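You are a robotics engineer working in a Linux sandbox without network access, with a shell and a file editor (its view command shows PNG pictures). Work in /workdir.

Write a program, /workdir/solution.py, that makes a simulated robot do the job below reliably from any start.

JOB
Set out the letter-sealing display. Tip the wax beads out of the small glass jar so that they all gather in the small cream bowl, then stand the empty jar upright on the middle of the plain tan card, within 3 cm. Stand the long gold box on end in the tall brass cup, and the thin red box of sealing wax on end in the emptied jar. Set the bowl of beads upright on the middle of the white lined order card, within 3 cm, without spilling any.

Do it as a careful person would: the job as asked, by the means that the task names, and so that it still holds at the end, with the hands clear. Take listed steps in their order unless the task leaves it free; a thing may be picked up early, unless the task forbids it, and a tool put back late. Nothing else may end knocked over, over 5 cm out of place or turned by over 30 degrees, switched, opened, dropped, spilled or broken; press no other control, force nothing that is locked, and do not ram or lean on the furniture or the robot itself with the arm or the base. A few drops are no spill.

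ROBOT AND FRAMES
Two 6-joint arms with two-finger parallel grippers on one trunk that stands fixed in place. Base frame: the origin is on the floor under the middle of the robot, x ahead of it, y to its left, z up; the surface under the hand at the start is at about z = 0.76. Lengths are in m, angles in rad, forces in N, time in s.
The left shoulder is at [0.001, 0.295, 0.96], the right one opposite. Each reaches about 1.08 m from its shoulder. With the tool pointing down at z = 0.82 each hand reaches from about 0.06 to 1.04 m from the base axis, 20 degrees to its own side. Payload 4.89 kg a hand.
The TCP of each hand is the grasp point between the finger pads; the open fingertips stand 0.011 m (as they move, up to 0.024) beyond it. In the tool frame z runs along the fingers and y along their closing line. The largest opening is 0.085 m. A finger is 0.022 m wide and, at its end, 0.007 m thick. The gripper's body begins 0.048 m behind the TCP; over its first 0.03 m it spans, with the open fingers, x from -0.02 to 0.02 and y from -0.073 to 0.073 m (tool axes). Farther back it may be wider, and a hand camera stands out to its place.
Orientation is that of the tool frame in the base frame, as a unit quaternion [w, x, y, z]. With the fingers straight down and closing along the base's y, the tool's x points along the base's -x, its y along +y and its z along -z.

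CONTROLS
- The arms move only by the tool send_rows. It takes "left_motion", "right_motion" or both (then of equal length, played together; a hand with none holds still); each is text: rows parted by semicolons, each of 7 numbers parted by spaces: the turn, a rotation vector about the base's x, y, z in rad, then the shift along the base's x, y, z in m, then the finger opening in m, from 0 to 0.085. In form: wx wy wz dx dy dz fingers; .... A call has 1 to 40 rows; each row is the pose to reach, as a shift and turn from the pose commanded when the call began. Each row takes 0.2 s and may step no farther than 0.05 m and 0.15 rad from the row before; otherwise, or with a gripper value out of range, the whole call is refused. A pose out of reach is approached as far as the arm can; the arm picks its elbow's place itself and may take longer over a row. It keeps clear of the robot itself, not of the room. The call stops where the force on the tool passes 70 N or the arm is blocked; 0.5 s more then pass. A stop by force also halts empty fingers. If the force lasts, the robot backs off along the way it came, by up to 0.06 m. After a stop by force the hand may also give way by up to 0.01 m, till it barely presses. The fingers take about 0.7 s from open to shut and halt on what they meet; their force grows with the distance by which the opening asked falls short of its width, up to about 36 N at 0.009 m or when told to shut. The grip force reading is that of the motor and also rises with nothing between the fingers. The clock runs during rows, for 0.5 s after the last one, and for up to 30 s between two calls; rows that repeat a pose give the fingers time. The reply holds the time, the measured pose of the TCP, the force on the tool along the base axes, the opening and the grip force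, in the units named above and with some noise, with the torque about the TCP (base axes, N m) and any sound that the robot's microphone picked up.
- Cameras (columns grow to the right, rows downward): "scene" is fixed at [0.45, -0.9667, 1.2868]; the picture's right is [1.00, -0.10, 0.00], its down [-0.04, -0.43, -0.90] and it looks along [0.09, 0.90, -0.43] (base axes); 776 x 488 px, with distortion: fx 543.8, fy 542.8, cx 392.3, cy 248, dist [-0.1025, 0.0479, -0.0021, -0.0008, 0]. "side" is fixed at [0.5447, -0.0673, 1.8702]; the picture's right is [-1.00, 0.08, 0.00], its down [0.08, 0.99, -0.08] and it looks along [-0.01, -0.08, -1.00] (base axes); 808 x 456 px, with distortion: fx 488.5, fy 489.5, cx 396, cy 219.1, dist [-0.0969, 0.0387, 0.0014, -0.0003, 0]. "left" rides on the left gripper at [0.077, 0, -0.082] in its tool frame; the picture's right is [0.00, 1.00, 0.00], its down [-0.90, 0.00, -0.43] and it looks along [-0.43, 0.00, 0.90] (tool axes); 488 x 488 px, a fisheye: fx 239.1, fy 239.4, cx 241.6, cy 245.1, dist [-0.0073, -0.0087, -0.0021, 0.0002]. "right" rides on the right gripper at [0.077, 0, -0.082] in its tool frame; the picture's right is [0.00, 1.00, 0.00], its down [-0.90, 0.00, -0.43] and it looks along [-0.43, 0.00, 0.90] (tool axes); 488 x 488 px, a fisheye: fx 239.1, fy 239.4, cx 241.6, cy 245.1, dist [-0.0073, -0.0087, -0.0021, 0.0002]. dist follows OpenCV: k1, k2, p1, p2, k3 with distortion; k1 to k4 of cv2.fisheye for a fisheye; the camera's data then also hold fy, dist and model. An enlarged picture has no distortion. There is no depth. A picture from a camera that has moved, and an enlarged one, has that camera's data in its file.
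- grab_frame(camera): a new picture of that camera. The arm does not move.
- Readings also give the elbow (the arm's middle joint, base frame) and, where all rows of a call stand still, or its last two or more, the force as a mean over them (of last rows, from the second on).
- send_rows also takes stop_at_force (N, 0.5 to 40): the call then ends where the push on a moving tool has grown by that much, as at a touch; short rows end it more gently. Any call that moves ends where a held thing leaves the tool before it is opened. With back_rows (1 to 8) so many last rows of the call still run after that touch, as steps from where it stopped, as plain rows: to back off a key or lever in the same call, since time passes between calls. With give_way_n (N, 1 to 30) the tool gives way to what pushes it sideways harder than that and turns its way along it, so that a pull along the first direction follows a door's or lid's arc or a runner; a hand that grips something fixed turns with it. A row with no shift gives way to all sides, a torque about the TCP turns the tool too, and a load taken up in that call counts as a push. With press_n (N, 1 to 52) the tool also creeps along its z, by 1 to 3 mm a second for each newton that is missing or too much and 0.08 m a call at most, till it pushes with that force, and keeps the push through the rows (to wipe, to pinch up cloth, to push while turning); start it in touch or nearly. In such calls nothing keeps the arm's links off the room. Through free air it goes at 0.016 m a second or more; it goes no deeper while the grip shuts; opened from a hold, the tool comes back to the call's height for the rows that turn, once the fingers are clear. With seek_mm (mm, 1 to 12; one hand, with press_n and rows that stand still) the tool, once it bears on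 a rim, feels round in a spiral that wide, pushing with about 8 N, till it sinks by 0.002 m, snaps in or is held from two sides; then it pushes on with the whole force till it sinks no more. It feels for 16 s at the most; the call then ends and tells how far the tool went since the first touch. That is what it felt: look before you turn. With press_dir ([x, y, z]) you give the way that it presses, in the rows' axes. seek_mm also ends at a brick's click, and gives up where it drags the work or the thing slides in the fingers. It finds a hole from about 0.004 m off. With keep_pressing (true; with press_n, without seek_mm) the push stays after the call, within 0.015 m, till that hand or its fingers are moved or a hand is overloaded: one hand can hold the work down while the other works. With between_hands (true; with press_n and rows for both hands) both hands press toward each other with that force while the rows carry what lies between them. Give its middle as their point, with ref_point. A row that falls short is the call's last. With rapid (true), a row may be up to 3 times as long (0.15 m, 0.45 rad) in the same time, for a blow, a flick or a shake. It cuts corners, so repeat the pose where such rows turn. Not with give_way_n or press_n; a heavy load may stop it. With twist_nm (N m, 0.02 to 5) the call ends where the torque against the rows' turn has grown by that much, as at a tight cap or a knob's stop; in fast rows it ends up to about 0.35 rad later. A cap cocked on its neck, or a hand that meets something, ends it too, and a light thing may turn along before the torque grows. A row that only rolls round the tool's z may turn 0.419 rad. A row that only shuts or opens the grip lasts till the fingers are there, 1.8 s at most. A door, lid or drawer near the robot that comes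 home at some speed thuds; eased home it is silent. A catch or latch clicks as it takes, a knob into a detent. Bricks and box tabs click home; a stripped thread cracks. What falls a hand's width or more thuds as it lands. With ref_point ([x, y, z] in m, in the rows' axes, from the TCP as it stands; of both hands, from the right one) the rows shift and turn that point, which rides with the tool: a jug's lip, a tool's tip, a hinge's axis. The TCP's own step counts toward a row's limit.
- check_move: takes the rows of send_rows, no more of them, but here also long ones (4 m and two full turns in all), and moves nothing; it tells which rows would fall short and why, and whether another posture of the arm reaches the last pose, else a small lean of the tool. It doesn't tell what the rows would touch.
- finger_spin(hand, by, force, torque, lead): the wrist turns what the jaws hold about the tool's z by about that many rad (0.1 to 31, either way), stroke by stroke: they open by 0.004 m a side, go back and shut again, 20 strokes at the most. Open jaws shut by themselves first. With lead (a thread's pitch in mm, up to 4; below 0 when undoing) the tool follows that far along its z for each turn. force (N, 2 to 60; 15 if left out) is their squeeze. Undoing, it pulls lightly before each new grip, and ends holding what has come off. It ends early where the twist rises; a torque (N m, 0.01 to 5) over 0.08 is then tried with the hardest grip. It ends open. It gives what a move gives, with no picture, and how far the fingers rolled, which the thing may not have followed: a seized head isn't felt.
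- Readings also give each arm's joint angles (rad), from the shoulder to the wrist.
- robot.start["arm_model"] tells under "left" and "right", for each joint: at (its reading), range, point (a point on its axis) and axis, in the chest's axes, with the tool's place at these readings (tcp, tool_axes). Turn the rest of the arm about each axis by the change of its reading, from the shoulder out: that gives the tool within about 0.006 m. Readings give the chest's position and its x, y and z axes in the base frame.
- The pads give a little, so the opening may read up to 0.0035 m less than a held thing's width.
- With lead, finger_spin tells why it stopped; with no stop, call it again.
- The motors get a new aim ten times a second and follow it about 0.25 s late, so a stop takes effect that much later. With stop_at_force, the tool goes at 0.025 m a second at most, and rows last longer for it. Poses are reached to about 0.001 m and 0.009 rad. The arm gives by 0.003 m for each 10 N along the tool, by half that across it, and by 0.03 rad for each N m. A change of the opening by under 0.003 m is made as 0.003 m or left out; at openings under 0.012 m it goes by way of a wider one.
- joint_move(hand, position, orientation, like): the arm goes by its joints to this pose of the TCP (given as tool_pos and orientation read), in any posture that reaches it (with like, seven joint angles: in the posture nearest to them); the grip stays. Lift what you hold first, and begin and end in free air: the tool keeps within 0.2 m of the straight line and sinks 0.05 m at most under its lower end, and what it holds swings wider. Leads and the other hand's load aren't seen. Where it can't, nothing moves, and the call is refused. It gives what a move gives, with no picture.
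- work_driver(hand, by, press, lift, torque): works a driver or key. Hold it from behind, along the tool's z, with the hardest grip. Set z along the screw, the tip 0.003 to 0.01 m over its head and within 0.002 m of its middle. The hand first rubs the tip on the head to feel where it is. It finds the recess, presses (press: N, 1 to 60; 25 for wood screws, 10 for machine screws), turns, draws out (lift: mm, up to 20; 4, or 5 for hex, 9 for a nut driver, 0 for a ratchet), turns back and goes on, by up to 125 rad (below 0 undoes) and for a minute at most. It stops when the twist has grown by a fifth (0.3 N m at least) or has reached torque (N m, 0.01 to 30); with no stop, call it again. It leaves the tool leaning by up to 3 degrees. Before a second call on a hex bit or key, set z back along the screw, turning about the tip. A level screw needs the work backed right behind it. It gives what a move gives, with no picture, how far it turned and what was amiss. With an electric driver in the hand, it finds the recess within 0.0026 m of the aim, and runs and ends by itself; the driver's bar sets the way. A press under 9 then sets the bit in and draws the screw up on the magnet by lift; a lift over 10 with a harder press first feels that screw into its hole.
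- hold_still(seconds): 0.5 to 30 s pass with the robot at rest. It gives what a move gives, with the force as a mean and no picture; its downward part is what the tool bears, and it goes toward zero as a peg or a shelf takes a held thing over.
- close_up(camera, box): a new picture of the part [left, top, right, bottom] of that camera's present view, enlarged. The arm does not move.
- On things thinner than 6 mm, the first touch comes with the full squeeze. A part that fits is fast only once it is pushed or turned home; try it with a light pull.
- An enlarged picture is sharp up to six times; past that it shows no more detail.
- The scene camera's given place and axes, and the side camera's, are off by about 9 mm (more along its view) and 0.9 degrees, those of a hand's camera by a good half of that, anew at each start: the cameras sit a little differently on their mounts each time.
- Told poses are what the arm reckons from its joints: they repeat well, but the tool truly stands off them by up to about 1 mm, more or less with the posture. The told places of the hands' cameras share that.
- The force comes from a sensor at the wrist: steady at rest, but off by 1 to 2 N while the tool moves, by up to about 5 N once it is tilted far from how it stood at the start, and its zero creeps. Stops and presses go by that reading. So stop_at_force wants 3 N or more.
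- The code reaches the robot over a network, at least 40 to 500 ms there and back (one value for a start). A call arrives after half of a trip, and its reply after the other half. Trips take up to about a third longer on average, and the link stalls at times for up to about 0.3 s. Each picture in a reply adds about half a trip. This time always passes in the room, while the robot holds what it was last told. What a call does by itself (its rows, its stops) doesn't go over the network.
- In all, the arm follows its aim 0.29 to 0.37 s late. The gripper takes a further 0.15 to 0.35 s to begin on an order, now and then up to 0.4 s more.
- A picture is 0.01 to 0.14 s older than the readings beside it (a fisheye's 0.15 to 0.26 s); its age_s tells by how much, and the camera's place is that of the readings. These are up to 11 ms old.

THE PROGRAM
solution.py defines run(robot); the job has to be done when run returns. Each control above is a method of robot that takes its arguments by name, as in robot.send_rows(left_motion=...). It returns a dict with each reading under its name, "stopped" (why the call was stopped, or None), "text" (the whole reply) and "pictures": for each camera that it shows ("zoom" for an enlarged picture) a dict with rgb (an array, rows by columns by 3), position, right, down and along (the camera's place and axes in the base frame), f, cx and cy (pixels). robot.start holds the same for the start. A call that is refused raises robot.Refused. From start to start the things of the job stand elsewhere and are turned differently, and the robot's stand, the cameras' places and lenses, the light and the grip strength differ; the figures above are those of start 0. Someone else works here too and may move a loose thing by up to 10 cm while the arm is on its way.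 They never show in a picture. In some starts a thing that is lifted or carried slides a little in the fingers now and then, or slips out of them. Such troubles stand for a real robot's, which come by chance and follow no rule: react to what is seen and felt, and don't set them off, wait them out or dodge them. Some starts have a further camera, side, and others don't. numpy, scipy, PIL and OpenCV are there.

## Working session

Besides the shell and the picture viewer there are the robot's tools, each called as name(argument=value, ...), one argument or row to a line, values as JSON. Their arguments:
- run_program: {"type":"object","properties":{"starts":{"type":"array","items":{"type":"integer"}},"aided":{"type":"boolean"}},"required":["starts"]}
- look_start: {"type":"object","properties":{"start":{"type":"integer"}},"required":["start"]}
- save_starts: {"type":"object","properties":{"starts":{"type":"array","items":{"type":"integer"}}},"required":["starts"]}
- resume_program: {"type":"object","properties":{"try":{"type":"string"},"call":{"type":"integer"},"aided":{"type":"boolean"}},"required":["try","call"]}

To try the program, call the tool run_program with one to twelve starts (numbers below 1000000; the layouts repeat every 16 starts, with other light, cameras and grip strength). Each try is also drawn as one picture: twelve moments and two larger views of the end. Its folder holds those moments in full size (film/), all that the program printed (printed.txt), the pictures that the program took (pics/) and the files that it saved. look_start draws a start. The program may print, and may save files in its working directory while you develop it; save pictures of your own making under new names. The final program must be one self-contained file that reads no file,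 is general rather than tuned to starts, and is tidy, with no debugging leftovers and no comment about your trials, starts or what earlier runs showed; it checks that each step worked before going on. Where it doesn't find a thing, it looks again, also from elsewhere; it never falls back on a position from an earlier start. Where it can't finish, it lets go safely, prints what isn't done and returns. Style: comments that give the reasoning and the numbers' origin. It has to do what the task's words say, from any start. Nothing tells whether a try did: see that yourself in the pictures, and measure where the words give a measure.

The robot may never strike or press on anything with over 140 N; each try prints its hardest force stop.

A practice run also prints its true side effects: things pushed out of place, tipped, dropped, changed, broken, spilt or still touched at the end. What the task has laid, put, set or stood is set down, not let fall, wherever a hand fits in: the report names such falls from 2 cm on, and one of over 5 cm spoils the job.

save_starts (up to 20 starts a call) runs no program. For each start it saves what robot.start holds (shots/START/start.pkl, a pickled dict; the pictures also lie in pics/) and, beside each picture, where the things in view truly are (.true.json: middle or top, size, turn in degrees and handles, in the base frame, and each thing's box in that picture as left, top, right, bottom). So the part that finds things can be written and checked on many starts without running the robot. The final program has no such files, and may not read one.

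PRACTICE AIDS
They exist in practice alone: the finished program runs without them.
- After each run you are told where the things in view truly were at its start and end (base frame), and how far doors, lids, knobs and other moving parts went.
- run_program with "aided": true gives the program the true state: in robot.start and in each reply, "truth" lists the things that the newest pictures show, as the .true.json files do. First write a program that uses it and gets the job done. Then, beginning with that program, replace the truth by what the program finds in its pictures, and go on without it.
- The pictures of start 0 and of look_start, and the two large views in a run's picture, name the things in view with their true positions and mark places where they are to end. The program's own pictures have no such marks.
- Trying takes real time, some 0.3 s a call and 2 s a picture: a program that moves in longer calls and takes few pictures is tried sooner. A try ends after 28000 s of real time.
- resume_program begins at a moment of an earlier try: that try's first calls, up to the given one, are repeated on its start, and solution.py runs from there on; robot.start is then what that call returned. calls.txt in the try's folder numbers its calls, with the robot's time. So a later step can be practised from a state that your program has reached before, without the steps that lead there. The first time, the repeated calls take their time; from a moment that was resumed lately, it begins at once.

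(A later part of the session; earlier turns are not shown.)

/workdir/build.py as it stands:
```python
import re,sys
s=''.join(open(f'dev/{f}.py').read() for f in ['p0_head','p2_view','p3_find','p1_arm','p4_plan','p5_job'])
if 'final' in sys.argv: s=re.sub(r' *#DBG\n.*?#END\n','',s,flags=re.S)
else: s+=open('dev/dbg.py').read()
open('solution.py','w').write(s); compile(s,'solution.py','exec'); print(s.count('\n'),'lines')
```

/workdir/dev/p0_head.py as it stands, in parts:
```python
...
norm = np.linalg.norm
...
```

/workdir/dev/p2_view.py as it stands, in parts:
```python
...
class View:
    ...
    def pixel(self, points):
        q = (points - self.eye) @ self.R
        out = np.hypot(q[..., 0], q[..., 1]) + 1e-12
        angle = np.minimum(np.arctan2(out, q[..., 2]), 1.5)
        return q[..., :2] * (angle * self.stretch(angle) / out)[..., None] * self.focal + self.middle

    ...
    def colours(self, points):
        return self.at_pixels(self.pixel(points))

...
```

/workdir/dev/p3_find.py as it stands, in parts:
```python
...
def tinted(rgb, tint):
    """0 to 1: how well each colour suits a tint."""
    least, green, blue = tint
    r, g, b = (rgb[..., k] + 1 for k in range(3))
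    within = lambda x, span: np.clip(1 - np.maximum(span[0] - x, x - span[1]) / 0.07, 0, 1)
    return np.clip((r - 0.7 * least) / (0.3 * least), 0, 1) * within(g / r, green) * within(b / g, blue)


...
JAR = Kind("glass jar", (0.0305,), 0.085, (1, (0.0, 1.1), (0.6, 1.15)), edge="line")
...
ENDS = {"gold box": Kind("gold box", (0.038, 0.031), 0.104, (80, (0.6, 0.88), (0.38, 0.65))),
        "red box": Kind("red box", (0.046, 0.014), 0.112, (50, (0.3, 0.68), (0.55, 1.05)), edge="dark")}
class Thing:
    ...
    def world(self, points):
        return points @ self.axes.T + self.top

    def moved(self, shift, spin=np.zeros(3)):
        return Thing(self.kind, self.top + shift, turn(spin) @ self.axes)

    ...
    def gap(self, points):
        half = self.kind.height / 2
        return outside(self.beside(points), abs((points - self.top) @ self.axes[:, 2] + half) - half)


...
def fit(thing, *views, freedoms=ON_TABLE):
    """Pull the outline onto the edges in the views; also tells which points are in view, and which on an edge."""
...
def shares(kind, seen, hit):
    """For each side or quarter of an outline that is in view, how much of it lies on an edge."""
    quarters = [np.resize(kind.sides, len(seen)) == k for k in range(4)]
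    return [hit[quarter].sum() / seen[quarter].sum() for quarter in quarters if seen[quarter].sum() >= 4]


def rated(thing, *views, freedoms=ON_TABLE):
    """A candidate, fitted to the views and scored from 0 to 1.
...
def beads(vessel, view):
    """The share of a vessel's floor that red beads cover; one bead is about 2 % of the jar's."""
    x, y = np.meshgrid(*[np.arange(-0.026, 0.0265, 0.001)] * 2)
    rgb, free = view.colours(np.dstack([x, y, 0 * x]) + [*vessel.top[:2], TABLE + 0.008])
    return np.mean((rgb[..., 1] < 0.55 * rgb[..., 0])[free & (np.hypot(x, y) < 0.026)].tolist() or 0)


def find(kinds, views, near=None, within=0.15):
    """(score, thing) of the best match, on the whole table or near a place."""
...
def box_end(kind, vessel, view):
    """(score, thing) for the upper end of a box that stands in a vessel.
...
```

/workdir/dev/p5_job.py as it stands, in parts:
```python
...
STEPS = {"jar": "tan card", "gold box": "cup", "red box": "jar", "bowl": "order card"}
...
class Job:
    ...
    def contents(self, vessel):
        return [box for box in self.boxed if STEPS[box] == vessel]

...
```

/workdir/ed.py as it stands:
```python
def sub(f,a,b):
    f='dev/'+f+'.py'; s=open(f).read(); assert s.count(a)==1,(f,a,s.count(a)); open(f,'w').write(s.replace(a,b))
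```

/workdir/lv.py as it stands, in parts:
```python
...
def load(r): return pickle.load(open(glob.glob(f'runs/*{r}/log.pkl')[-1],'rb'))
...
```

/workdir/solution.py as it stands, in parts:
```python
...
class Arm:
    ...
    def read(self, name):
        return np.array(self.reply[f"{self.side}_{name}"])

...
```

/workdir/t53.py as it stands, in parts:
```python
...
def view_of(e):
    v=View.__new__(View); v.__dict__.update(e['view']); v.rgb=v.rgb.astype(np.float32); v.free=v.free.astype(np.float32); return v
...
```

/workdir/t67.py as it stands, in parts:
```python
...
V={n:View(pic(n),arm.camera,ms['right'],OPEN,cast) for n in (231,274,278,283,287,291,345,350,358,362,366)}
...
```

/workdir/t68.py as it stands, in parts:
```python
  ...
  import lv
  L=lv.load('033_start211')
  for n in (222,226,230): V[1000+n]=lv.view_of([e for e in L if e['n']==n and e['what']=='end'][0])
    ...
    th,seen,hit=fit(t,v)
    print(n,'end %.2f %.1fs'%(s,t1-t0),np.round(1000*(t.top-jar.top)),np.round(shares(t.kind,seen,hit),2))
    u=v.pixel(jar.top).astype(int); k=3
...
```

```bash
cd /workdir && python - <<'E'
from ed import sub
sub('p5_job','''        if vessel == "jar" and self.just_poured:
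            self.poured, self.just_poured = beads(self.things[vessel], view) < 0.008, False
''','''        if vessel == "jar" and not self.contents(vessel) and beads(self.things[vessel], view) > 0.008:
            self.poured = False
''')
sub('p5_job','''        self.just_poured = False  # the jar has still to be looked into, for beads that stayed behind
''','')
sub('p5_job','self.poured = self.just_poured = True','self.poured = True')
sub('p5_job','''            # Someone may have moved a thing since it was set out.
            for name in ("gold box", "red box", "jar"):
''','''            # Someone may have moved a thing since it was set out. The jar comes before its box, whose red
            # would pass for beads if it were wrongly given up as lost.
            for name in ("gold box", "jar", "red box"):
''')
sub('p5_job','''                    self.things[name] = raised
                    return self.lost.remove(name)
''','''                    self.things[name] = raised
                    if self.things[STEPS[name]].gap(raised.top - raised.kind.height / 2 * raised.axes[:, 2]) < 0:
                        self.boxed.add(name)
                    return self.lost.remove(name)
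''')
E
grep -n "def outside" -A6 dev/*.py
cat > t71.py <<'E'
from t67 import *
import time, lv
L=lv.load('033_start211')
for n in (222,226,230): V[1000+n]=lv.view_of([e for e in L if e['n']==n and e['what']=='end'][0])
ims=[]
for n,v in V.items():
    s0,jar=find([JAR],[v],np.array([.5,.08,.845] if n<1000 else [.55,-.02,.845]),.03)
    t0=time.time(); s,t=box_end(ENDS['red box'],jar,v); t1=time.time()
    th,seen,hit=fit(t,v)
    print(n,'end %.2f %.1fs'%(s,t1-t0),np.round(1000*(t.top-jar.top)),np.round(shares(t.kind,seen,hit),2))
    u=v.pixel(jar.top).astype(int); k=3
    im=cv2.resize(v.rgb.clip(0,255)[max(u[1]-60,0):max(u[1]-60,0)+116,u[0]-58:u[0]+58,::-1].astype(np.uint8),None,fx=k,fy=k,interpolation=cv2.INTER_CUBIC)
    for p,h in zip(v.pixel(t.world(t.kind.outline)),hit): cv2.circle(im,tuple(((p-[u[0]-58,max(u[1]-60,0)]+.5)*k).astype(int)),1,(0,255,0) if h else (255,0,255),-1)
    cv2.putText(im,str(n),(2,14),0,0.5,(0,255,255),1); ims.append(im)
ims.append(0*im); cv2.imwrite('v/a.png',np.vstack([np.hstack(ims[i:i+5]) for i in (0,5,10)]))
E
python build.py && python t71.py
```

```text
dev/p2_view.py:178:def outside(across, along):
dev/p2_view.py-179-    """Signed distance to a corner, from the signed distances to its two faces."""
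dev/p2_view.py-180-    return np.hypot(np.maximum(across, 0), np.maximum(along, 0)) + np.minimum(np.maximum(across, along), 0)
dev/p2_view.py-181-
dev/p2_view.py-182-
dev/p2_view.py-183-class Relief:
dev/p2_view.py-184-    """What stands on the table besides the job's things: each cell at the height where all views agree."""
1888 lines
[0.9378 1.     1.0468]
231 end 1.00 0.1s [ 0. -1. 27.] [1. 1. 1. 1.]
274 end 0.52 1.0s [-6. -1. 27.] [0.9  0.5  0.6  0.44]
278 end 0.97 1.0s [ 0. -1. 27.] [1.   0.94 1.   0.88]
283 end 0.86 1.0s [-0. -3. 27.] [0.7  1.   1.   0.88]
287 end 1.00 0.1s [ 0. -1. 27.] [1. 1. 1. 1.]
291 end 1.00 0.1s [ 0. -1. 27.] [1. 1. 1. 1.]
345 end 0.85 1.0s [-15.   5.  26.] [1.   0.88 1.   0.88]
350 end 0.93 1.0s [-14.   5.  26.] [1.   0.88 1.   1.  ]
358 end 0.96 1.0s [-15.   5.  26.] [1.   1.   1.   0.94]
362 end 0.62 1.0s [-15.   4.  26.] [0.9 1.  1.  1. ]
366 end 0.91 1.0s [-15.   5.  26.] [1.   1.   1.   0.94]
1222 end 0.89 1.0s [ 2. -1. 27.] [0.7 1.  1.  1. ]
1226 end 0.73 1.0s [ 1. -0. 27.] [0.4  1.   1.   0.94]
1230 end 0.87 1.0s [ 0. -2. 27.] [0.8  0.88 1.   1.  ]
```

View /workdir/v/a.png

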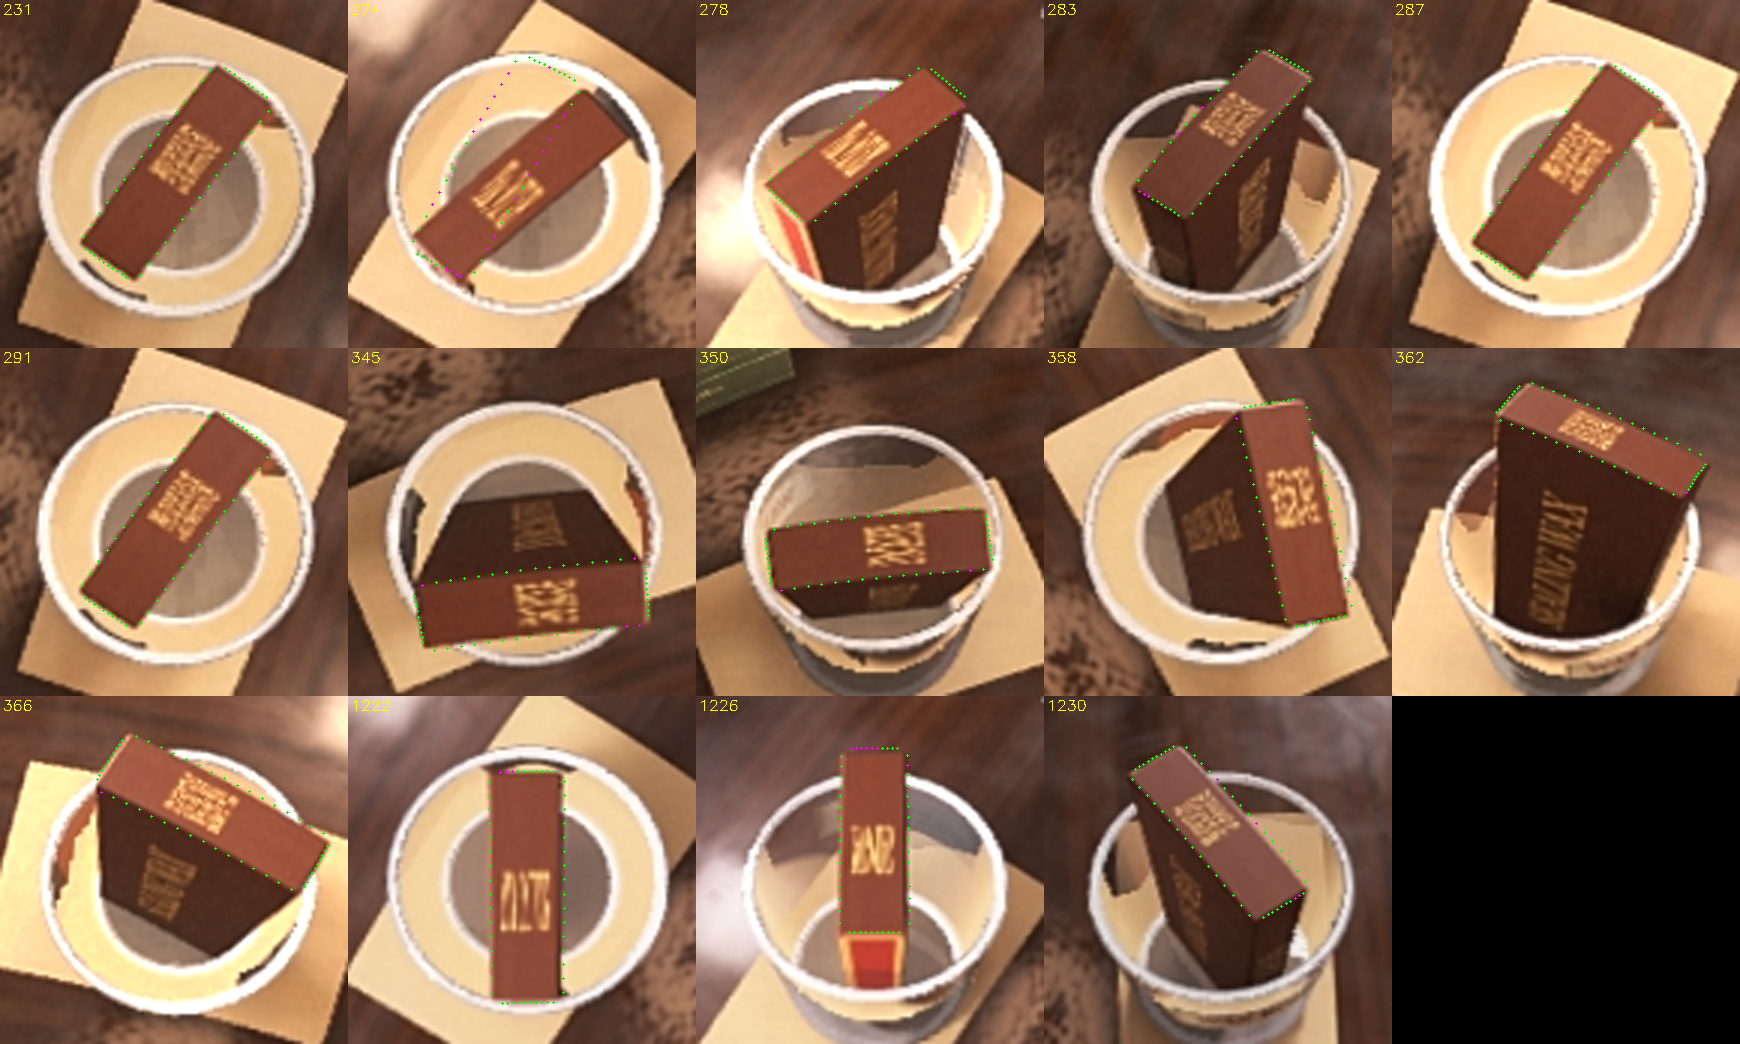

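```bash
cd /workdir && python build.py final && awk 'length>120{print FILENAME": "FNR}' solution.py; python -c "import ast;ast.parse(open('solution.py').read())"; cp -r dev bak/14; cp solution.py bak/final14.py; diff bak/final13.py solution.py
```

```text
1758 lines
632a633,646
> def box_end(kind, vessel, view):
>     """(score, thing) for the upper end of a box that stands in a vessel.
> 
>     The rim runs close to that end's edges and may lead the search astray; then every turn of the box is
>     tried, with every lean that the jar allows: 12 degrees sideways, 5 mm along the end.
>     """
>     found, foot = [find([kind], [view], vessel.top, 0.03)], np.append(vessel.top[:2], TABLE)
>     if found[0][0] < SURE:
>         for yaw, lean, along in product(rad(np.arange(0, 180, 15)), rad(np.arange(-12, 13, 4)), (-0.005, 0, 0.005)):
>             axes = turn(yaw * UP) @ turn(lean * level(0))
>             found.append(rated(Thing(kind, foot + axes @ [along, 0, kind.height], axes), view))
>     return max(found, key=lambda match: match[0])
> 
> 
1300a1315,1316
>                     if self.things[STEPS[name]].gap(raised.top - raised.kind.height / 2 * raised.axes[:, 2]) < 0:
>                         self.boxed.add(name)
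1647,1650c1663,1664
<             score, end = find([ENDS[other]], [view], self.things[vessel].top, 0.03)
<             if 0.3 < score < 0.5:
<                 # The jar's rim runs close to the box's short edges and may catch the fit; start again beside it.
<                 score = max(rated(end.moved(shift * end.axes[:, 0]), view)[0] for shift in (-0.004, 0.004))
---
>             score, end = box_end(ENDS[other], self.things[vessel], view)
>             # An empty vessel scores under 0.4.
1700,1701c1714,1716
<             # Someone may have moved a thing since it was set out.
<             for name in ("gold box", "red box", "jar"):
---
>             # Someone may have moved a thing since it was set out. The jar comes before its box, whose red
>             # would pass for beads if it were wrongly given up as lost.
>             for name in ("gold box", "jar", "red box"):
```

```bash
cd /workdir && cat > t72.py <<'E'
from t67 import *
v=V[274]; s0,jar=find([JAR],[v],np.array([.5,.08,.845]),.03)
ref=box_end(ENDS['red box'],jar,V[287])[1]
print(jar.top, ref.top, s0)
kind=ENDS['red box']
for d in (-.004,-.002,0,.002,.004):
    t0=ref.moved(d*ref.axes[:,0])
    t,seen,hit=fit(t0,v); s=rated(t0,v)[0]
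    ins,free=v.colours(t.world(kind.inside)); bey,_=v.colours(t.world((kind.outline+.005*kind.normals)[None]))
    alike=norm(bey.reshape(-1,3)/np.median(ins[free],axis=0).clip(20)-1,axis=1)<.35
    print(d,'%.2f'%s,np.round(1000*(t.top-ref.top),1),np.round(shares(kind,seen,hit),2),seen.mean(),tinted(ins,kind.tint)[free].mean(),alike.mean(),np.median(ins[free],axis=0))
E
python t72.py
```

```text
[0.9378 1.     1.0468]
[0.5002 0.0805 0.845 ] [0.4996 0.0791 0.872 ] 1.0
-0.004 0.45 [1.1 0.4 0. ] [0. 1. 1. 1.] 1.0 0.980433 0.0 [144.893   76.0454  53.4761]
-0.002 0.45 [1.2 0.5 0. ] [0. 1. 1. 1.] 1.0 0.97963315 0.0 [144.9857  76.0098  53.3795]
0 0.45 [1.2 0.6 0. ] [0. 1. 1. 1.] 1.0 0.9798509 0.0 [145.1461  76.1025  53.8185]
0.002 0.45 [1.2 0.7 0. ] [0. 1. 1. 1.] 1.0 0.98037475 0.0 [145.1492  76.0996  53.6576]
0.004 0.45 [1.7 2.1 0. ] [1. 1. 0. 1.] 1.0 0.98161256 0.0 [144.0985  74.7822  52.942 ]
```

run_program(
  starts=[231,239,240,241,242,243,244,245,246,247,248,249],
)

```text
start 231: the program ran to its end; ended at 543 s after 239 calls; force stops 0; side effects: none; picture: runs/036_start231/film.png
truly, at the start (base frame, m): wax bead jar middle [0.284, -0.266, 0.802], turned -153.0 degrees; small bowl middle [0.363, 0.016, 0.784], turned -97.0 degrees; kraft card middle [0.5, 0.08, 0.76], turned -93.0 degrees; gold sticker box middle [0.817, 0.133, 0.775], turned -92.0 degrees; brass cup top [0.974, -0.027, 0.764], turned -90.0 degrees; sealing wax box middle [0.812, 0.172, 0.783], turned -90.0 degrees; bead jar top [0.284, -0.266, 0.764], turned -153.0 degrees; order card middle [0.7, -0.155, 0.76], turned -88.0 degrees; sticker pack middle [0.582, 0.282, 0.825], turned -90.0 degrees; sticker pack middle [0.609, 0.284, 0.822], turned -90.0 degrees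; sticker pack middle [0.595, 0.295, 0.819], turned -90.0 degrees; greeting card box middle [0.683, 0.121, 0.793], turned -90.0 degrees; sticker pack middle [0.566, 0.298, 0.817], turned -90.0 degrees; gift tag box middle [0.705, 0.215, 0.793], turned -92.0 degrees; sticker pack middle [0.538, 0.305, 0.821], turned -90.0 degrees; sticker pack middle [0.552, 0.313, 0.817], turned -90.0 degrees
truly, at the end (base frame, m): wax bead jar middle [0.499, 0.081, 0.803], turned 147.0 degrees; small bowl middle [0.699, -0.154, 0.785], turned -134.0 degrees; kraft card middle [0.5, 0.08, 0.76], turned -93.0 degrees; gold sticker box middle [0.981, -0.027, 0.814], turned 89.0 degrees; brass cup top [0.974, -0.027, 0.764], turned -90.0 degrees; sealing wax box middle [0.5, 0.078, 0.819], turned 162.0 degrees; bead jar top [0.499, 0.081, 0.765], turned 147.0 degrees; order card middle [0.7, -0.155, 0.76], turned -88.0 degrees; wrapping cloth middle [0.339, -0.531, 0.76], its own corners [[0.183, -0.372, 0.761], [0.181, -0.675, 0.761], [0.485, -0.683, 0.761], [0.487, -0.381, 0.761]], 100% lying open; postal scale tare button middle [0.529, -0.605, 0.779], slid to -0.0 (shut 0.0, open 0.002); sticker pack middle [0.496, 0.295, 0.817], turned -90.0 degrees; sticker pack middle [0.524, 0.3, 0.819], turned -90.0 degrees; sticker pack middle [0.538, 0.305, 0.821], turned -90.0 degrees; sticker pack middle [0.552, 0.313, 0.817], turned -90.0 degrees
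truly, parts that move: stamp frame slides from 0 (shut) to 14 (open) mm: -0 at the start, -0 to -0 on the way, -0 at the end; postal scale tare button slides from 0 (shut) to 2 (open) mm: -0 at the start, -0 to -0 on the way, -0 at the end

start 239: the program ran to its end; ended at 446 s after 227 calls; force stops 0; side effects: none; picture: runs/036_start239/film.png
truly, at the start (base frame, m): wax bead jar middle [0.402, -0.22, 0.802], turned 37.0 degrees; small bowl middle [0.294, 0.041, 0.784], turned -77.0 degrees; kraft card middle [0.5, 0.13, 0.76], turned -93.0 degrees; gold sticker box middle [0.817, 0.183, 0.775], turned -92.0 degrees; brass cup top [0.974, 0.023, 0.764], turned -90.0 degrees; sealing wax box middle [0.804, 0.065, 0.783], turned -4.0 degrees; bead jar top [0.402, -0.22, 0.764], turned 37.0 degrees; order card middle [0.7, -0.105, 0.76], turned -88.0 degrees; backing card middle [0.54, -0.26, 0.761], turned -92.0 degrees; ink pad middle [0.54, -0.13, 0.768], turned -90.0 degrees; sticker pack middle [0.582, 0.332, 0.825], turned -90.0 degrees; sticker pack middle [0.609, 0.334, 0.822], turned -90.0 degrees; sticker pack middle [0.524, 0.35, 0.819], turned -90.0 degrees; sticker pack middle [0.538, 0.355, 0.821], turned -90.0 degrees; sticker pack middle [0.496, 0.345, 0.817], turned -90.0 degrees; sticker pack middle [0.566, 0.348, 0.817], turned -90.0 degrees
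truly, at the end (base frame, m): wax bead jar middle [0.5, 0.132, 0.803], turned 13.0 degrees; small bowl middle [0.702, -0.104, 0.785], turned -124.0 degrees; kraft card middle [0.5, 0.13, 0.76], turned -93.0 degrees; gold sticker box middle [0.978, 0.026, 0.814], turned 137.0 degrees; brass cup top [0.974, 0.023, 0.764], turned -90.0 degrees; sealing wax box middle [0.501, 0.131, 0.819], turned -6.0 degrees; bead jar top [0.5, 0.132, 0.765], turned 13.0 degrees; order card middle [0.7, -0.105, 0.76], turned -88.0 degrees; wrapping cloth middle [0.339, -0.481, 0.76], its own corners [[0.183, -0.322, 0.761], [0.181, -0.625, 0.761], [0.485, -0.633, 0.761], [0.487, -0.331, 0.761]], 100% lying open; sticker pack middle [0.496, 0.345, 0.817], turned -90.0 degrees; sticker pack middle [0.524, 0.35, 0.819], turned -90.0 degrees; sticker pack middle [0.538, 0.355, 0.821], turned -90.0 degrees; sticker pack middle [0.552, 0.363, 0.817], turned -90.0 degrees; sticker pack middle [0.566, 0.348, 0.817], turned -90.0 degrees; sticker pack middle [0.582, 0.332, 0.825], turned -90.0 degrees; sticker pack middle [0.595, 0.345, 0.819], turned -90.0 degrees
truly, parts that move: stamp frame slides from 0 (shut) to 14 (open) mm: -0 at the start, -0 to -0 on the way, -0 at the end; postal scale tare button slides from 0 (shut) to 2 (open) mm: -0 at the start, -0 to -0 on the way, -0 at the end

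start 240: the program ran to its end; ended at 499 s after 238 calls; force stops 0; side effects: none; picture: runs/036_start240/film.png
truly, at the start (base frame, m): wax bead jar middle [0.408, -0.303, 0.802], turned 60.0 degrees; small bowl middle [0.336, -0.167, 0.784], turned 78.0 degrees; kraft card middle [0.55, 0.03, 0.76], turned -93.0 degrees; gold sticker box middle [0.867, 0.083, 0.775], turned -92.0 degrees; brass cup top [1.024, -0.077, 0.764], turned -90.0 degrees; sealing wax box middle [0.887, -0.027, 0.783], turned 8.0 degrees; bead jar top [0.408, -0.303, 0.764], turned 60.0 degrees; order card middle [0.75, -0.205, 0.76], turned -88.0 degrees; sticker pack middle [0.632, 0.232, 0.825], turned -90.0 degrees; sticker pack middle [0.546, 0.245, 0.817], turned -90.0 degrees; backing card middle [0.59, -0.36, 0.761], turned -92.0 degrees; sticker pack middle [0.574, 0.25, 0.819], turned -90.0 degrees; sticker pack middle [0.588, 0.255, 0.821], turned -90.0 degrees; sticker pack middle [0.616, 0.248, 0.817], turned -90.0 degrees; sticker pack middle [0.659, 0.234, 0.822], turned -90.0 degrees; sticker pack middle [0.645, 0.245, 0.819], turned -90.0 degrees
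truly, at the end (base frame, m): wax bead jar middle [0.551, 0.03, 0.803], turned 71.0 degrees; small bowl middle [0.751, -0.202, 0.785], turned 14.0 degrees; kraft card middle [0.55, 0.03, 0.76], turned -93.0 degrees; gold sticker box middle [1.03, -0.076, 0.814], turned 102.0 degrees; brass cup top [1.024, -0.077, 0.764], turned -90.0 degrees; sealing wax box middle [0.552, 0.029, 0.819], turned 30.0 degrees; bead jar top [0.551, 0.03, 0.765], turned 71.0 degrees; order card middle [0.75, -0.205, 0.76], turned -88.0 degrees; wrapping cloth middle [0.389, -0.581, 0.76], its own corners [[0.233, -0.422, 0.761], [0.231, -0.725, 0.761], [0.535, -0.733, 0.761], [0.537, -0.431, 0.761]], 100% lying open
truly, parts that move: postal scale tare button slides from 0 (shut) to 2 (open) mm: -0 at the start, -0 to -0 on the way, -0 at the end; stamp frame slides from 0 (shut) to 14 (open) mm: -0 at the start, -0 to -0 on the way, -0 at the end

start 241: the program ran to its end; ended at 477 s after 244 calls; force stops 0; side effects: none; picture: runs/036_start241/film.png
truly, at the start (base frame, m): wax bead jar middle [0.372, -0.21, 0.802], turned 50.0 degrees; small bowl middle [0.371, 0.079, 0.784], turned 125.0 degrees; kraft card middle [0.5, 0.08, 0.76], turned -93.0 degrees; gold sticker box middle [0.817, 0.133, 0.775], turned -92.0 degrees; brass cup top [0.974, -0.027, 0.764], turned -90.0 degrees; sealing wax box middle [0.812, 0.172, 0.783], turned -90.0 degrees; bead jar top [0.372, -0.21, 0.764], turned 50.0 degrees; order card middle [0.7, -0.155, 0.76], turned -88.0 degrees; sticker pack middle [0.524, 0.3, 0.819], turned -90.0 degrees; sticker pack middle [0.538, 0.305, 0.821], turned -90.0 degrees; sticker pack middle [0.496, 0.295, 0.817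], turned -90.0 degrees; sticker pack middle [0.582, 0.282, 0.825], turned -90.0 degrees; sticker pack middle [0.552, 0.313, 0.817], turned -90.0 degrees; sticker pack middle [0.566, 0.298, 0.817], turned -90.0 degrees; sticker pack middle [0.609, 0.284, 0.822], turned -90.0 degrees; sticker pack middle [0.595, 0.295, 0.819], turned -90.0 degrees
truly, at the end (base frame, m): wax bead jar middle [0.5, 0.083, 0.803], turned 34.0 degrees; small bowl middle [0.7, -0.156, 0.785], turned 100.0 degrees; kraft card middle [0.5, 0.08, 0.76], turned -93.0 degrees; gold sticker box middle [0.981, -0.026, 0.814], turned 91.0 degrees; brass cup top [0.974, -0.027, 0.764], turned -90.0 degrees; sealing wax box middle [0.501, 0.084, 0.819], turned 162.0 degrees; bead jar top [0.5, 0.083, 0.765], turned 34.0 degrees; order card middle [0.7, -0.155, 0.76], turned -88.0 degrees; wrapping cloth middle [0.339, -0.531, 0.76], its own corners [[0.183, -0.372, 0.761], [0.181, -0.675, 0.761], [0.485, -0.683, 0.761], [0.487, -0.381, 0.761]], 100% lying open; postal scale tare button middle [0.529, -0.605, 0.779], slid to -0.0 (shut 0.0, open 0.002); sticker pack middle [0.496, 0.295, 0.817], turned -90.0 degrees; sticker pack middle [0.524, 0.3, 0.819], turned -90.0 degrees; sticker pack middle [0.538, 0.305, 0.821], turned -90.0 degrees; sticker pack middle [0.552, 0.313, 0.817], turned -90.0 degrees
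truly, parts that move: stamp frame slides from 0 (shut) to 14 (open) mm: -0 at the start, -0 to -0 on the way, -0 at the end; postal scale tare button slides from 0 (shut) to 2 (open) mm: -0 at the start, -0 to -0 on the way, -0 at the end

start 242: the program ran to its end; ended at 526 s after 240 calls; force stops 0; side effects: none; picture: runs/036_start242/film.png
truly, at the start (base frame, m): wax bead jar middle [0.375, -0.347, 0.802], turned -123.0 degrees; small bowl middle [0.337, -0.056, 0.784], turned -24.0 degrees; kraft card middle [0.5, 0.03, 0.76], turned -93.0 degrees; gold sticker box middle [0.817, 0.083, 0.775], turned -92.0 degrees; brass cup top [0.974, -0.077, 0.764], turned -90.0 degrees; sealing wax box middle [0.812, 0.122, 0.783], turned -90.0 degrees; bead jar top [0.375, -0.347, 0.764], turned -123.0 degrees; order card middle [0.7, -0.205, 0.76], turned -88.0 degrees; sticker pack middle [0.582, 0.232, 0.825], turned -90.0 degrees; sticker pack middle [0.609, 0.234, 0.822], turned -90.0 degrees; sticker pack middle [0.538, 0.255, 0.821], turned -90.0 degrees; sticker pack middle [0.595, 0.245, 0.819], turned -90.0 degrees; sticker pack middle [0.524, 0.25, 0.819], turned -90.0 degrees; sticker pack middle [0.566, 0.248, 0.817], turned -90.0 degrees; sticker pack middle [0.496, 0.245, 0.817], turned -90.0 degrees; sticker pack middle [0.552, 0.263, 0.817], turned -90.0 degrees
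truly, at the end (base frame, m): wax bead jar middle [0.498, 0.031, 0.803], turned -123.0 degrees; small bowl middle [0.7, -0.204, 0.785], turned -72.0 degrees; kraft card middle [0.5, 0.03, 0.76], turned -93.0 degrees; gold sticker box middle [0.98, -0.077, 0.814], turned 101.0 degrees; brass cup top [0.974, -0.077, 0.764], turned -90.0 degrees; sealing wax box middle [0.499, 0.03, 0.819], turned 162.0 degrees; bead jar top [0.498, 0.031, 0.765], turned -123.0 degrees; order card middle [0.7, -0.205, 0.76], turned -88.0 degrees; wrapping cloth middle [0.339, -0.581, 0.76], its own corners [[0.183, -0.422, 0.761], [0.181, -0.725, 0.761], [0.485, -0.733, 0.761], [0.487, -0.431, 0.761]], 100% lying open
truly, parts that move: stamp frame slides from 0 (shut) to 14 (open) mm: -0 at the start, -0 to -0 on the way, -0 at the end; postal scale tare button slides from 0 (shut) to 2 (open) mm: -0 at the start, -0 to -0 on the way, -0 at the end; top pink notebook cover turns from 0 (shut) to 180 (open) degrees: -0 at the start, -0 to -0 on the way, -0 at the end

start 243: the program ran to its end; ended at 484 s after 273 calls; force stops 0; side effects: none; picture: runs/036_start243/film.png
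truly, at the start (base frame, m): wax bead jar middle [0.398, -0.371, 0.802], turned -176.0 degrees; small bowl middle [0.376, -0.196, 0.784], turned -156.0 degrees; kraft card middle [0.55, -0.02, 0.76], turned -93.0 degrees; gold sticker box middle [0.87, -0.053, 0.775], turned 6.0 degrees; brass cup top [1.024, -0.127, 0.764], turned -90.0 degrees; sealing wax box middle [0.862, 0.072, 0.783], turned -90.0 degrees; bead jar top [0.398, -0.371, 0.764], turned -176.0 degrees; order card middle [0.75, -0.255, 0.76], turned -88.0 degrees; sticker pack middle [0.632, 0.182, 0.825], turned -90.0 degrees; sticker pack middle [0.546, 0.195, 0.817], turned -90.0 degrees; sticker pack middle [0.574, 0.2, 0.819], turned -90.0 degrees; sticker pack middle [0.588, 0.205, 0.821], turned -90.0 degrees; sticker pack middle [0.659, 0.184, 0.822], turned -90.0 degrees; sticker pack middle [0.616, 0.198, 0.817], turned -90.0 degrees; sticker pack middle [0.645, 0.195, 0.819], turned -90.0 degrees; sticker pack middle [0.602, 0.213, 0.817], turned -90.0 degrees
truly, at the end (base frame, m): wax bead jar middle [0.55, -0.017, 0.803], turned -171.0 degrees; small bowl middle [0.75, -0.254, 0.785], turned 158.0 degrees; kraft card middle [0.55, -0.02, 0.76], turned -93.0 degrees; gold sticker box middle [1.034, -0.132, 0.814], turned 70.0 degrees; brass cup top [1.024, -0.127, 0.764], turned -90.0 degrees; sealing wax box middle [0.549, -0.015, 0.819], turned -150.0 degrees; bead jar top [0.55, -0.017, 0.765], turned -171.0 degrees; order card middle [0.75, -0.255, 0.76], turned -88.0 degrees; wrapping cloth middle [0.389, -0.631, 0.76], its own corners [[0.233, -0.472, 0.761], [0.231, -0.775, 0.761], [0.535, -0.783, 0.761], [0.537, -0.481, 0.761]], 100% lying open
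truly, parts that move: stamp frame slides from 0 (shut) to 14 (open) mm: -0 at the start, -0 to -0 on the way, -0 at the end; postal scale tare button slides from 0 (shut) to 2 (open) mm: -0 at the start, -0 to -0 on the way, -0 at the end; top pink notebook cover turns from 0 (shut) to 180 (open) degrees: -0 at the start, -0 to -0 on the way, -0 at the end
Mishap: the jar has slid in the fingers
Mishap: the jar has slid in the fingers

start 244: the program ran to its end; ended at 485 s after 241 calls; force stops 0; side effects: none; picture: runs/036_start244/film.png
truly, at the start (base frame, m): wax bead jar middle [0.332, -0.214, 0.802], turned -44.0 degrees; small bowl middle [0.315, -0.095, 0.784], turned 96.0 degrees; kraft card middle [0.5, 0.08, 0.76], turned -93.0 degrees; gold sticker box middle [0.817, 0.133, 0.775], turned -92.0 degrees; brass cup top [0.974, -0.027, 0.764], turned -90.0 degrees; sealing wax box middle [0.812, 0.172, 0.783], turned -90.0 degrees; bead jar top [0.332, -0.214, 0.764], turned -44.0 degrees; order card middle [0.7, -0.155, 0.76], turned -88.0 degrees; sticker pack middle [0.582, 0.282, 0.825], turned -90.0 degrees; sticker pack middle [0.609, 0.284, 0.822], turned -90.0 degrees; sticker pack middle [0.595, 0.295, 0.819], turned -90.0 degrees; sticker pack middle [0.566, 0.298, 0.817], turned -90.0 degrees; sticker pack middle [0.538, 0.305, 0.821], turned -90.0 degrees; sticker pack middle [0.524, 0.3, 0.819], turned -90.0 degrees; greeting card box middle [0.683, 0.121, 0.793], turned -90.0 degrees; sticker pack middle [0.552, 0.313, 0.817], turned -90.0 degrees
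truly, at the end (base frame, m): wax bead jar middle [0.5, 0.079, 0.803], turned -68.0 degrees; small bowl middle [0.7, -0.154, 0.785], turned 62.0 degrees; kraft card middle [0.5, 0.08, 0.76], turned -93.0 degrees; gold sticker box middle [0.98, -0.027, 0.814], turned 91.0 degrees; brass cup top [0.974, -0.027, 0.764], turned -90.0 degrees; sealing wax box middle [0.499, 0.078, 0.819], turned 174.0 degrees; bead jar top [0.5, 0.079, 0.765], turned -68.0 degrees; order card middle [0.7, -0.155, 0.76], turned -88.0 degrees; wrapping cloth middle [0.339, -0.531, 0.76], its own corners [[0.183, -0.372, 0.761], [0.181, -0.675, 0.761], [0.485, -0.683, 0.761], [0.487, -0.381, 0.761]], 100% lying open; postal scale tare button middle [0.529, -0.605, 0.779], slid to -0.0 (shut 0.0, open 0.002); sticker pack middle [0.496, 0.295, 0.817], turned -90.0 degrees; sticker pack middle [0.524, 0.3, 0.819], turned -90.0 degrees; sticker pack middle [0.538, 0.305, 0.821], turned -90.0 degrees; sticker pack middle [0.552, 0.313, 0.817], turned -90.0 degrees
truly, parts that move: stamp frame slides from 0 (shut) to 14 (open) mm: -0 at the start, -0 to -0 on the way, -0 at the end; postal scale tare button slides from 0 (shut) to 2 (open) mm: -0 at the start, -0 to -0 on the way, -0 at the end

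start 245: the program ran to its end; ended at 507 s after 241 calls; force stops 0; side effects: none; picture: runs/036_start245/film.png
truly, at the start (base frame, m): wax bead jar middle [0.357, -0.213, 0.802], turned -75.0 degrees; small bowl middle [0.346, 0.091, 0.784], turned -26.0 degrees; kraft card middle [0.5, 0.18, 0.76], turned -93.0 degrees; gold sticker box middle [0.817, 0.233, 0.775], turned -92.0 degrees; brass cup top [0.974, 0.073, 0.764], turned -90.0 degrees; sealing wax box middle [0.812, 0.272, 0.783], turned -90.0 degrees; bead jar top [0.357, -0.213, 0.764], turned -75.0 degrees; order card middle [0.7, -0.055, 0.76], turned -88.0 degrees; sticker pack middle [0.582, 0.382, 0.825], turned -90.0 degrees; sticker pack middle [0.609, 0.384, 0.822], turned -90.0 degrees; sticker pack middle [0.595, 0.395, 0.819], turned -90.0 degrees; sticker pack middle [0.566, 0.398, 0.817], turned -90.0 degrees; sticker pack middle [0.538, 0.405, 0.821], turned -90.0 degrees; sticker pack middle [0.552, 0.413, 0.817], turned -90.0 degrees; sticker pack middle [0.524, 0.4, 0.819], turned -90.0 degrees; sticker pack middle [0.496, 0.395, 0.817], turned -90.0 degrees
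truly, at the end (base frame, m): wax bead jar middle [0.501, 0.182, 0.803], turned -160.0 degrees; small bowl middle [0.699, -0.055, 0.785], turned -60.0 degrees; kraft card middle [0.5, 0.18, 0.76], turned -93.0 degrees; gold sticker box middle [0.978, 0.076, 0.814], turned 138.0 degrees; brass cup top [0.974, 0.073, 0.764], turned -90.0 degrees; sealing wax box middle [0.503, 0.18, 0.819], turned -162.0 degrees; bead jar top [0.501, 0.182, 0.765], turned -160.0 degrees; order card middle [0.7, -0.055, 0.76], turned -88.0 degrees; sticker pack middle [0.496, 0.395, 0.817], turned -90.0 degrees; sticker pack middle [0.524, 0.4, 0.819], turned -90.0 degrees; sticker pack middle [0.538, 0.405, 0.821], turned -90.0 degrees; wrapping cloth middle [0.339, -0.431, 0.76], its own corners [[0.183, -0.272, 0.761], [0.181, -0.575, 0.761], [0.485, -0.583, 0.761], [0.487, -0.281, 0.761]], 100% lying open; sticker pack middle [0.552, 0.413, 0.817], turned -90.0 degrees; postal scale tare button middle [0.529, -0.505, 0.779], slid to -0.0 (shut 0.0, open 0.002); sticker pack middle [0.566, 0.398, 0.817], turned -90.0 degrees; sticker pack middle [0.582, 0.382, 0.825], turned -90.0 degrees
truly, parts that move: postal scale tare button slides from 0 (shut) to 2 (open) mm: -0 at the start, -0 to -0 on the way, -0 at the end; stamp frame slides from 0 (shut) to 14 (open) mm: -0 at the start, -0 to -0 on the way, -0 at the end; second small drawer slides from 0 (shut) to 50 (open) mm: 0 at the start, 0 to 0 on the way, 0 at the end

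start 246: the program ran to its end; ended at 427 s after 227 calls; force stops 0; side effects: none; picture: runs/036_start246/film.png
truly, at the start (base frame, m): wax bead jar middle [0.382, -0.141, 0.802], turned -137.0 degrees; small bowl middle [0.321, 0.156, 0.784], turned 63.0 degrees; kraft card middle [0.5, 0.18, 0.76], turned -93.0 degrees; gold sticker box middle [0.816, 0.125, 0.775], turned -169.0 degrees; brass cup top [0.974, 0.073, 0.764], turned -90.0 degrees; sealing wax box middle [0.812, 0.272, 0.783], turned -90.0 degrees; bead jar top [0.382, -0.141, 0.764], turned -137.0 degrees; order card middle [0.7, -0.055, 0.76], turned -88.0 degrees; sticker pack middle [0.609, 0.384, 0.822], turned -90.0 degrees; sticker pack middle [0.582, 0.382, 0.825], turned -90.0 degrees; sticker pack middle [0.595, 0.395, 0.819], turned -90.0 degrees; gift tag box middle [0.705, 0.315, 0.793], turned -92.0 degrees; sticker pack middle [0.566, 0.398, 0.817], turned -90.0 degrees; clear lid middle [0.742, 0.427, 0.81], turned -91.0 degrees; greeting card box middle [0.683, 0.221, 0.793], turned -90.0 degrees; sticker pack middle [0.538, 0.405, 0.821], turned -90.0 degrees
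truly, at the end (base frame, m): wax bead jar middle [0.5, 0.181, 0.803], turned 103.0 degrees; small bowl middle [0.701, -0.054, 0.785], turned 29.0 degrees; kraft card middle [0.5, 0.18, 0.76], turned -93.0 degrees; gold sticker box middle [0.978, 0.075, 0.814], turned -42.0 degrees; brass cup top [0.974, 0.073, 0.764], turned -90.0 degrees; sealing wax box middle [0.502, 0.176, 0.819], turned -162.0 degrees; bead jar top [0.5, 0.181, 0.765], turned 103.0 degrees; order card middle [0.7, -0.055, 0.76], turned -88.0 degrees; sticker pack middle [0.496, 0.395, 0.817], turned -90.0 degrees; sticker pack middle [0.524, 0.4, 0.819], turned -90.0 degrees; sticker pack middle [0.538, 0.405, 0.821], turned -90.0 degrees; wrapping cloth middle [0.339, -0.431, 0.76], its own corners [[0.183, -0.272, 0.761], [0.181, -0.575, 0.761], [0.485, -0.583, 0.761], [0.487, -0.281, 0.761]], 100% lying open; sticker pack middle [0.552, 0.413, 0.817], turned -90.0 degrees; sticker pack middle [0.566, 0.398, 0.817], turned -90.0 degrees; sticker pack middle [0.582, 0.382, 0.825], turned -90.0 degrees; sticker pack middle [0.595, 0.395, 0.819], turned -90.0 degrees
truly, parts that move: postal scale tare button slides from 0 (shut) to 2 (open) mm: -0 at the start, -0 to -0 on the way, -0 at the end; stamp frame slides from 0 (shut) to 14 (open) mm: -0 at the start, -0 to -0 on the way, -0 at the end; second small drawer slides from 0 (shut) to 50 (open) mm: 0 at the start, 0 to 0 on the way, 0 at the end

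start 247: the program ran to its end; ended at 487 s after 239 calls; force stops 0; side effects: none; picture: runs/036_start247/film.png
truly, at the start (base frame, m): wax bead jar middle [0.284, -0.266, 0.802], turned -153.0 degrees; small bowl middle [0.363, 0.016, 0.784], turned -97.0 degrees; kraft card middle [0.5, 0.08, 0.76], turned -93.0 degrees; gold sticker box middle [0.817, 0.133, 0.775], turned -92.0 degrees; brass cup top [0.974, -0.027, 0.764], turned -90.0 degrees; sealing wax box middle [0.812, 0.172, 0.783], turned -90.0 degrees; bead jar top [0.284, -0.266, 0.764], turned -153.0 degrees; order card middle [0.7, -0.155, 0.76], turned -88.0 degrees; sticker pack middle [0.582, 0.282, 0.825], turned -90.0 degrees; sticker pack middle [0.609, 0.284, 0.822], turned -90.0 degrees; sticker pack middle [0.524, 0.3, 0.819], turned -90.0 degrees; sticker pack middle [0.538, 0.305, 0.821], turned -90.0 degrees; sticker pack middle [0.496, 0.295, 0.817], turned -90.0 degrees; sticker pack middle [0.566, 0.298, 0.817], turned -90.0 degrees; sticker pack middle [0.595, 0.295, 0.819], turned -90.0 degrees; sticker pack middle [0.552, 0.313, 0.817], turned -90.0 degrees
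truly, at the end (base frame, m): wax bead jar middle [0.5, 0.08, 0.803], turned 158.0 degrees; small bowl middle [0.699, -0.154, 0.785], turned -133.0 degrees; kraft card middle [0.5, 0.08, 0.76], turned -93.0 degrees; gold sticker box middle [0.983, -0.028, 0.814], turned 84.0 degrees; brass cup top [0.974, -0.027, 0.764], turned -90.0 degrees; sealing wax box middle [0.502, 0.081, 0.819], turned 174.0 degrees; bead jar top [0.5, 0.08, 0.765], turned 158.0 degrees; order card middle [0.7, -0.155, 0.76], turned -88.0 degrees; wrapping cloth middle [0.339, -0.531, 0.76], its own corners [[0.183, -0.372, 0.761], [0.181, -0.675, 0.761], [0.485, -0.683, 0.761], [0.487, -0.381, 0.761]], 100% lying open; postal scale tare button middle [0.529, -0.605, 0.779], slid to -0.0 (shut 0.0, open 0.002); sticker pack middle [0.496, 0.295, 0.817], turned -90.0 degrees; sticker pack middle [0.524, 0.3, 0.819], turned -90.0 degrees; sticker pack middle [0.538, 0.305, 0.821], turned -90.0 degrees; sticker pack middle [0.552, 0.313, 0.817], turned -90.0 degrees
truly, parts that move: stamp frame slides from 0 (shut) to 14 (open) mm: -0 at the start, -0 to -0 on the way, -0 at the end; postal scale tare button slides from 0 (shut) to 2 (open) mm: -0 at the start, -0 to -0 on the way, -0 at the end

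start 248: the program ran to its end; ended at 493 s after 242 calls; force stops 0; side effects: none; picture: runs/036_start248/film.png
truly, at the start (base frame, m): wax bead jar middle [0.342, -0.199, 0.802], turned 172.0 degrees; small bowl middle [0.321, 0.051, 0.784], turned 70.0 degrees; kraft card middle [0.5, 0.08, 0.76], turned -93.0 degrees; gold sticker box middle [0.817, 0.133, 0.775], turned -92.0 degrees; brass cup top [0.974, -0.027, 0.764], turned -90.0 degrees; sealing wax box middle [0.812, 0.172, 0.783], turned -90.0 degrees; bead jar top [0.342, -0.199, 0.764], turned 172.0 degrees; order card middle [0.7, -0.155, 0.76], turned -88.0 degrees; sticker pack middle [0.582, 0.282, 0.825], turned -90.0 degrees; sticker pack middle [0.609, 0.284, 0.822], turned -90.0 degrees; sticker pack middle [0.595, 0.295, 0.819], turned -90.0 degrees; sticker pack middle [0.566, 0.298, 0.817], turned -90.0 degrees; sticker pack middle [0.538, 0.305, 0.821], turned -90.0 degrees; sticker pack middle [0.552, 0.313, 0.817], turned -90.0 degrees; sticker pack middle [0.524, 0.3, 0.819], turned -90.0 degrees; sticker pack middle [0.496, 0.295, 0.817], turned -90.0 degrees
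truly, at the end (base frame, m): wax bead jar middle [0.5, 0.081, 0.803], turned 48.0 degrees; small bowl middle [0.701, -0.152, 0.785], turned 19.0 degrees; kraft card middle [0.5, 0.08, 0.76], turned -93.0 degrees; gold sticker box middle [0.98, -0.026, 0.814], turned 101.0 degrees; brass cup top [0.974, -0.027, 0.764], turned -90.0 degrees; sealing wax box middle [0.501, 0.08, 0.819], turned 162.0 degrees; bead jar top [0.5, 0.081, 0.765], turned 48.0 degrees; order card middle [0.7, -0.155, 0.76], turned -88.0 degrees; wrapping cloth middle [0.339, -0.531, 0.76], its own corners [[0.183, -0.372, 0.761], [0.181, -0.675, 0.761], [0.485, -0.683, 0.761], [0.487, -0.381, 0.761]], 100% lying open; postal scale tare button middle [0.529, -0.605, 0.779], slid to -0.0 (shut 0.0, open 0.002); sticker pack middle [0.496, 0.295, 0.817], turned -90.0 degrees; sticker pack middle [0.524, 0.3, 0.819], turned -90.0 degrees; sticker pack middle [0.538, 0.305, 0.821], turned -90.0 degrees; sticker pack middle [0.552, 0.313, 0.817], turned -90.0 degrees
truly, parts that move: stamp frame slides from 0 (shut) to 14 (open) mm: -0 at the start, -0 to -0 on the way, -0 at the end; postal scale tare button slides from 0 (shut) to 2 (open) mm: -0 at the start, -0 to -0 on the way, -0 at the end

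start 249: the program ran to its end; ended at 746 s after 366 calls; force stops 0; side effects: none; picture: runs/036_start249/film.png
truly, at the start (base frame, m): wax bead jar middle [0.392, -0.202, 0.802], turned -23.0 degrees; small bowl middle [0.421, -0.02, 0.784], turned -84.0 degrees; kraft card middle [0.55, 0.08, 0.76], turned -93.0 degrees; gold sticker box middle [0.867, 0.133, 0.775], turned -92.0 degrees; brass cup top [1.024, -0.027, 0.764], turned -90.0 degrees; sealing wax box middle [0.862, 0.172, 0.783], turned -90.0 degrees; bead jar top [0.392, -0.202, 0.764], turned -23.0 degrees; order card middle [0.75, -0.155, 0.76], turned -88.0 degrees; backing card middle [0.59, -0.31, 0.761], turned -92.0 degrees; sticker pack middle [0.632, 0.282, 0.825], turned -90.0 degrees; ink pad middle [0.59, -0.18, 0.768], turned -90.0 degrees; sticker pack middle [0.546, 0.295, 0.817], turned -90.0 degrees; sticker pack middle [0.574, 0.3, 0.819], turned -90.0 degrees; sticker pack middle [0.588, 0.305, 0.821], turned -90.0 degrees; sticker pack middle [0.616, 0.298, 0.817], turned -90.0 degrees; sticker pack middle [0.659, 0.284, 0.822], turned -90.0 degrees
truly, at the end (base frame, m): wax bead jar middle [0.551, 0.081, 0.803], turned -11.0 degrees; small bowl middle [0.75, -0.153, 0.785], turned -121.0 degrees; kraft card middle [0.55, 0.08, 0.76], turned -93.0 degrees; gold sticker box middle [1.024, -0.026, 0.814], turned 100.0 degrees; brass cup top [1.024, -0.027, 0.764], turned -90.0 degrees; sealing wax box middle [0.552, 0.081, 0.819], turned -162.0 degrees; bead jar top [0.551, 0.081, 0.765], turned -11.0 degrees; order card middle [0.75, -0.155, 0.76], turned -88.0 degrees; wrapping cloth middle [0.389, -0.531, 0.76], its own corners [[0.233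, -0.372, 0.761], [0.231, -0.675, 0.761], [0.535, -0.683, 0.761], [0.537, -0.381, 0.761]], 100% lying open; sticker pack middle [0.546, 0.295, 0.817], turned -90.0 degrees
truly, parts that move: stamp frame slides from 0 (shut) to 14 (open) mm: -0 at the start, -0 to -0 on the way, -0 at the end; postal scale tare button slides from 0 (shut) to 2 (open) mm: -0 at the start, -0 to -0 on the way, -0 at the end
Mishap: there is no room at the cup
Mishap: there is no room at the cup
Mishap: the right arm stopped: stopped in row 10 (right hand): the held thing left the tool; the commanded pose is now the measured one
```

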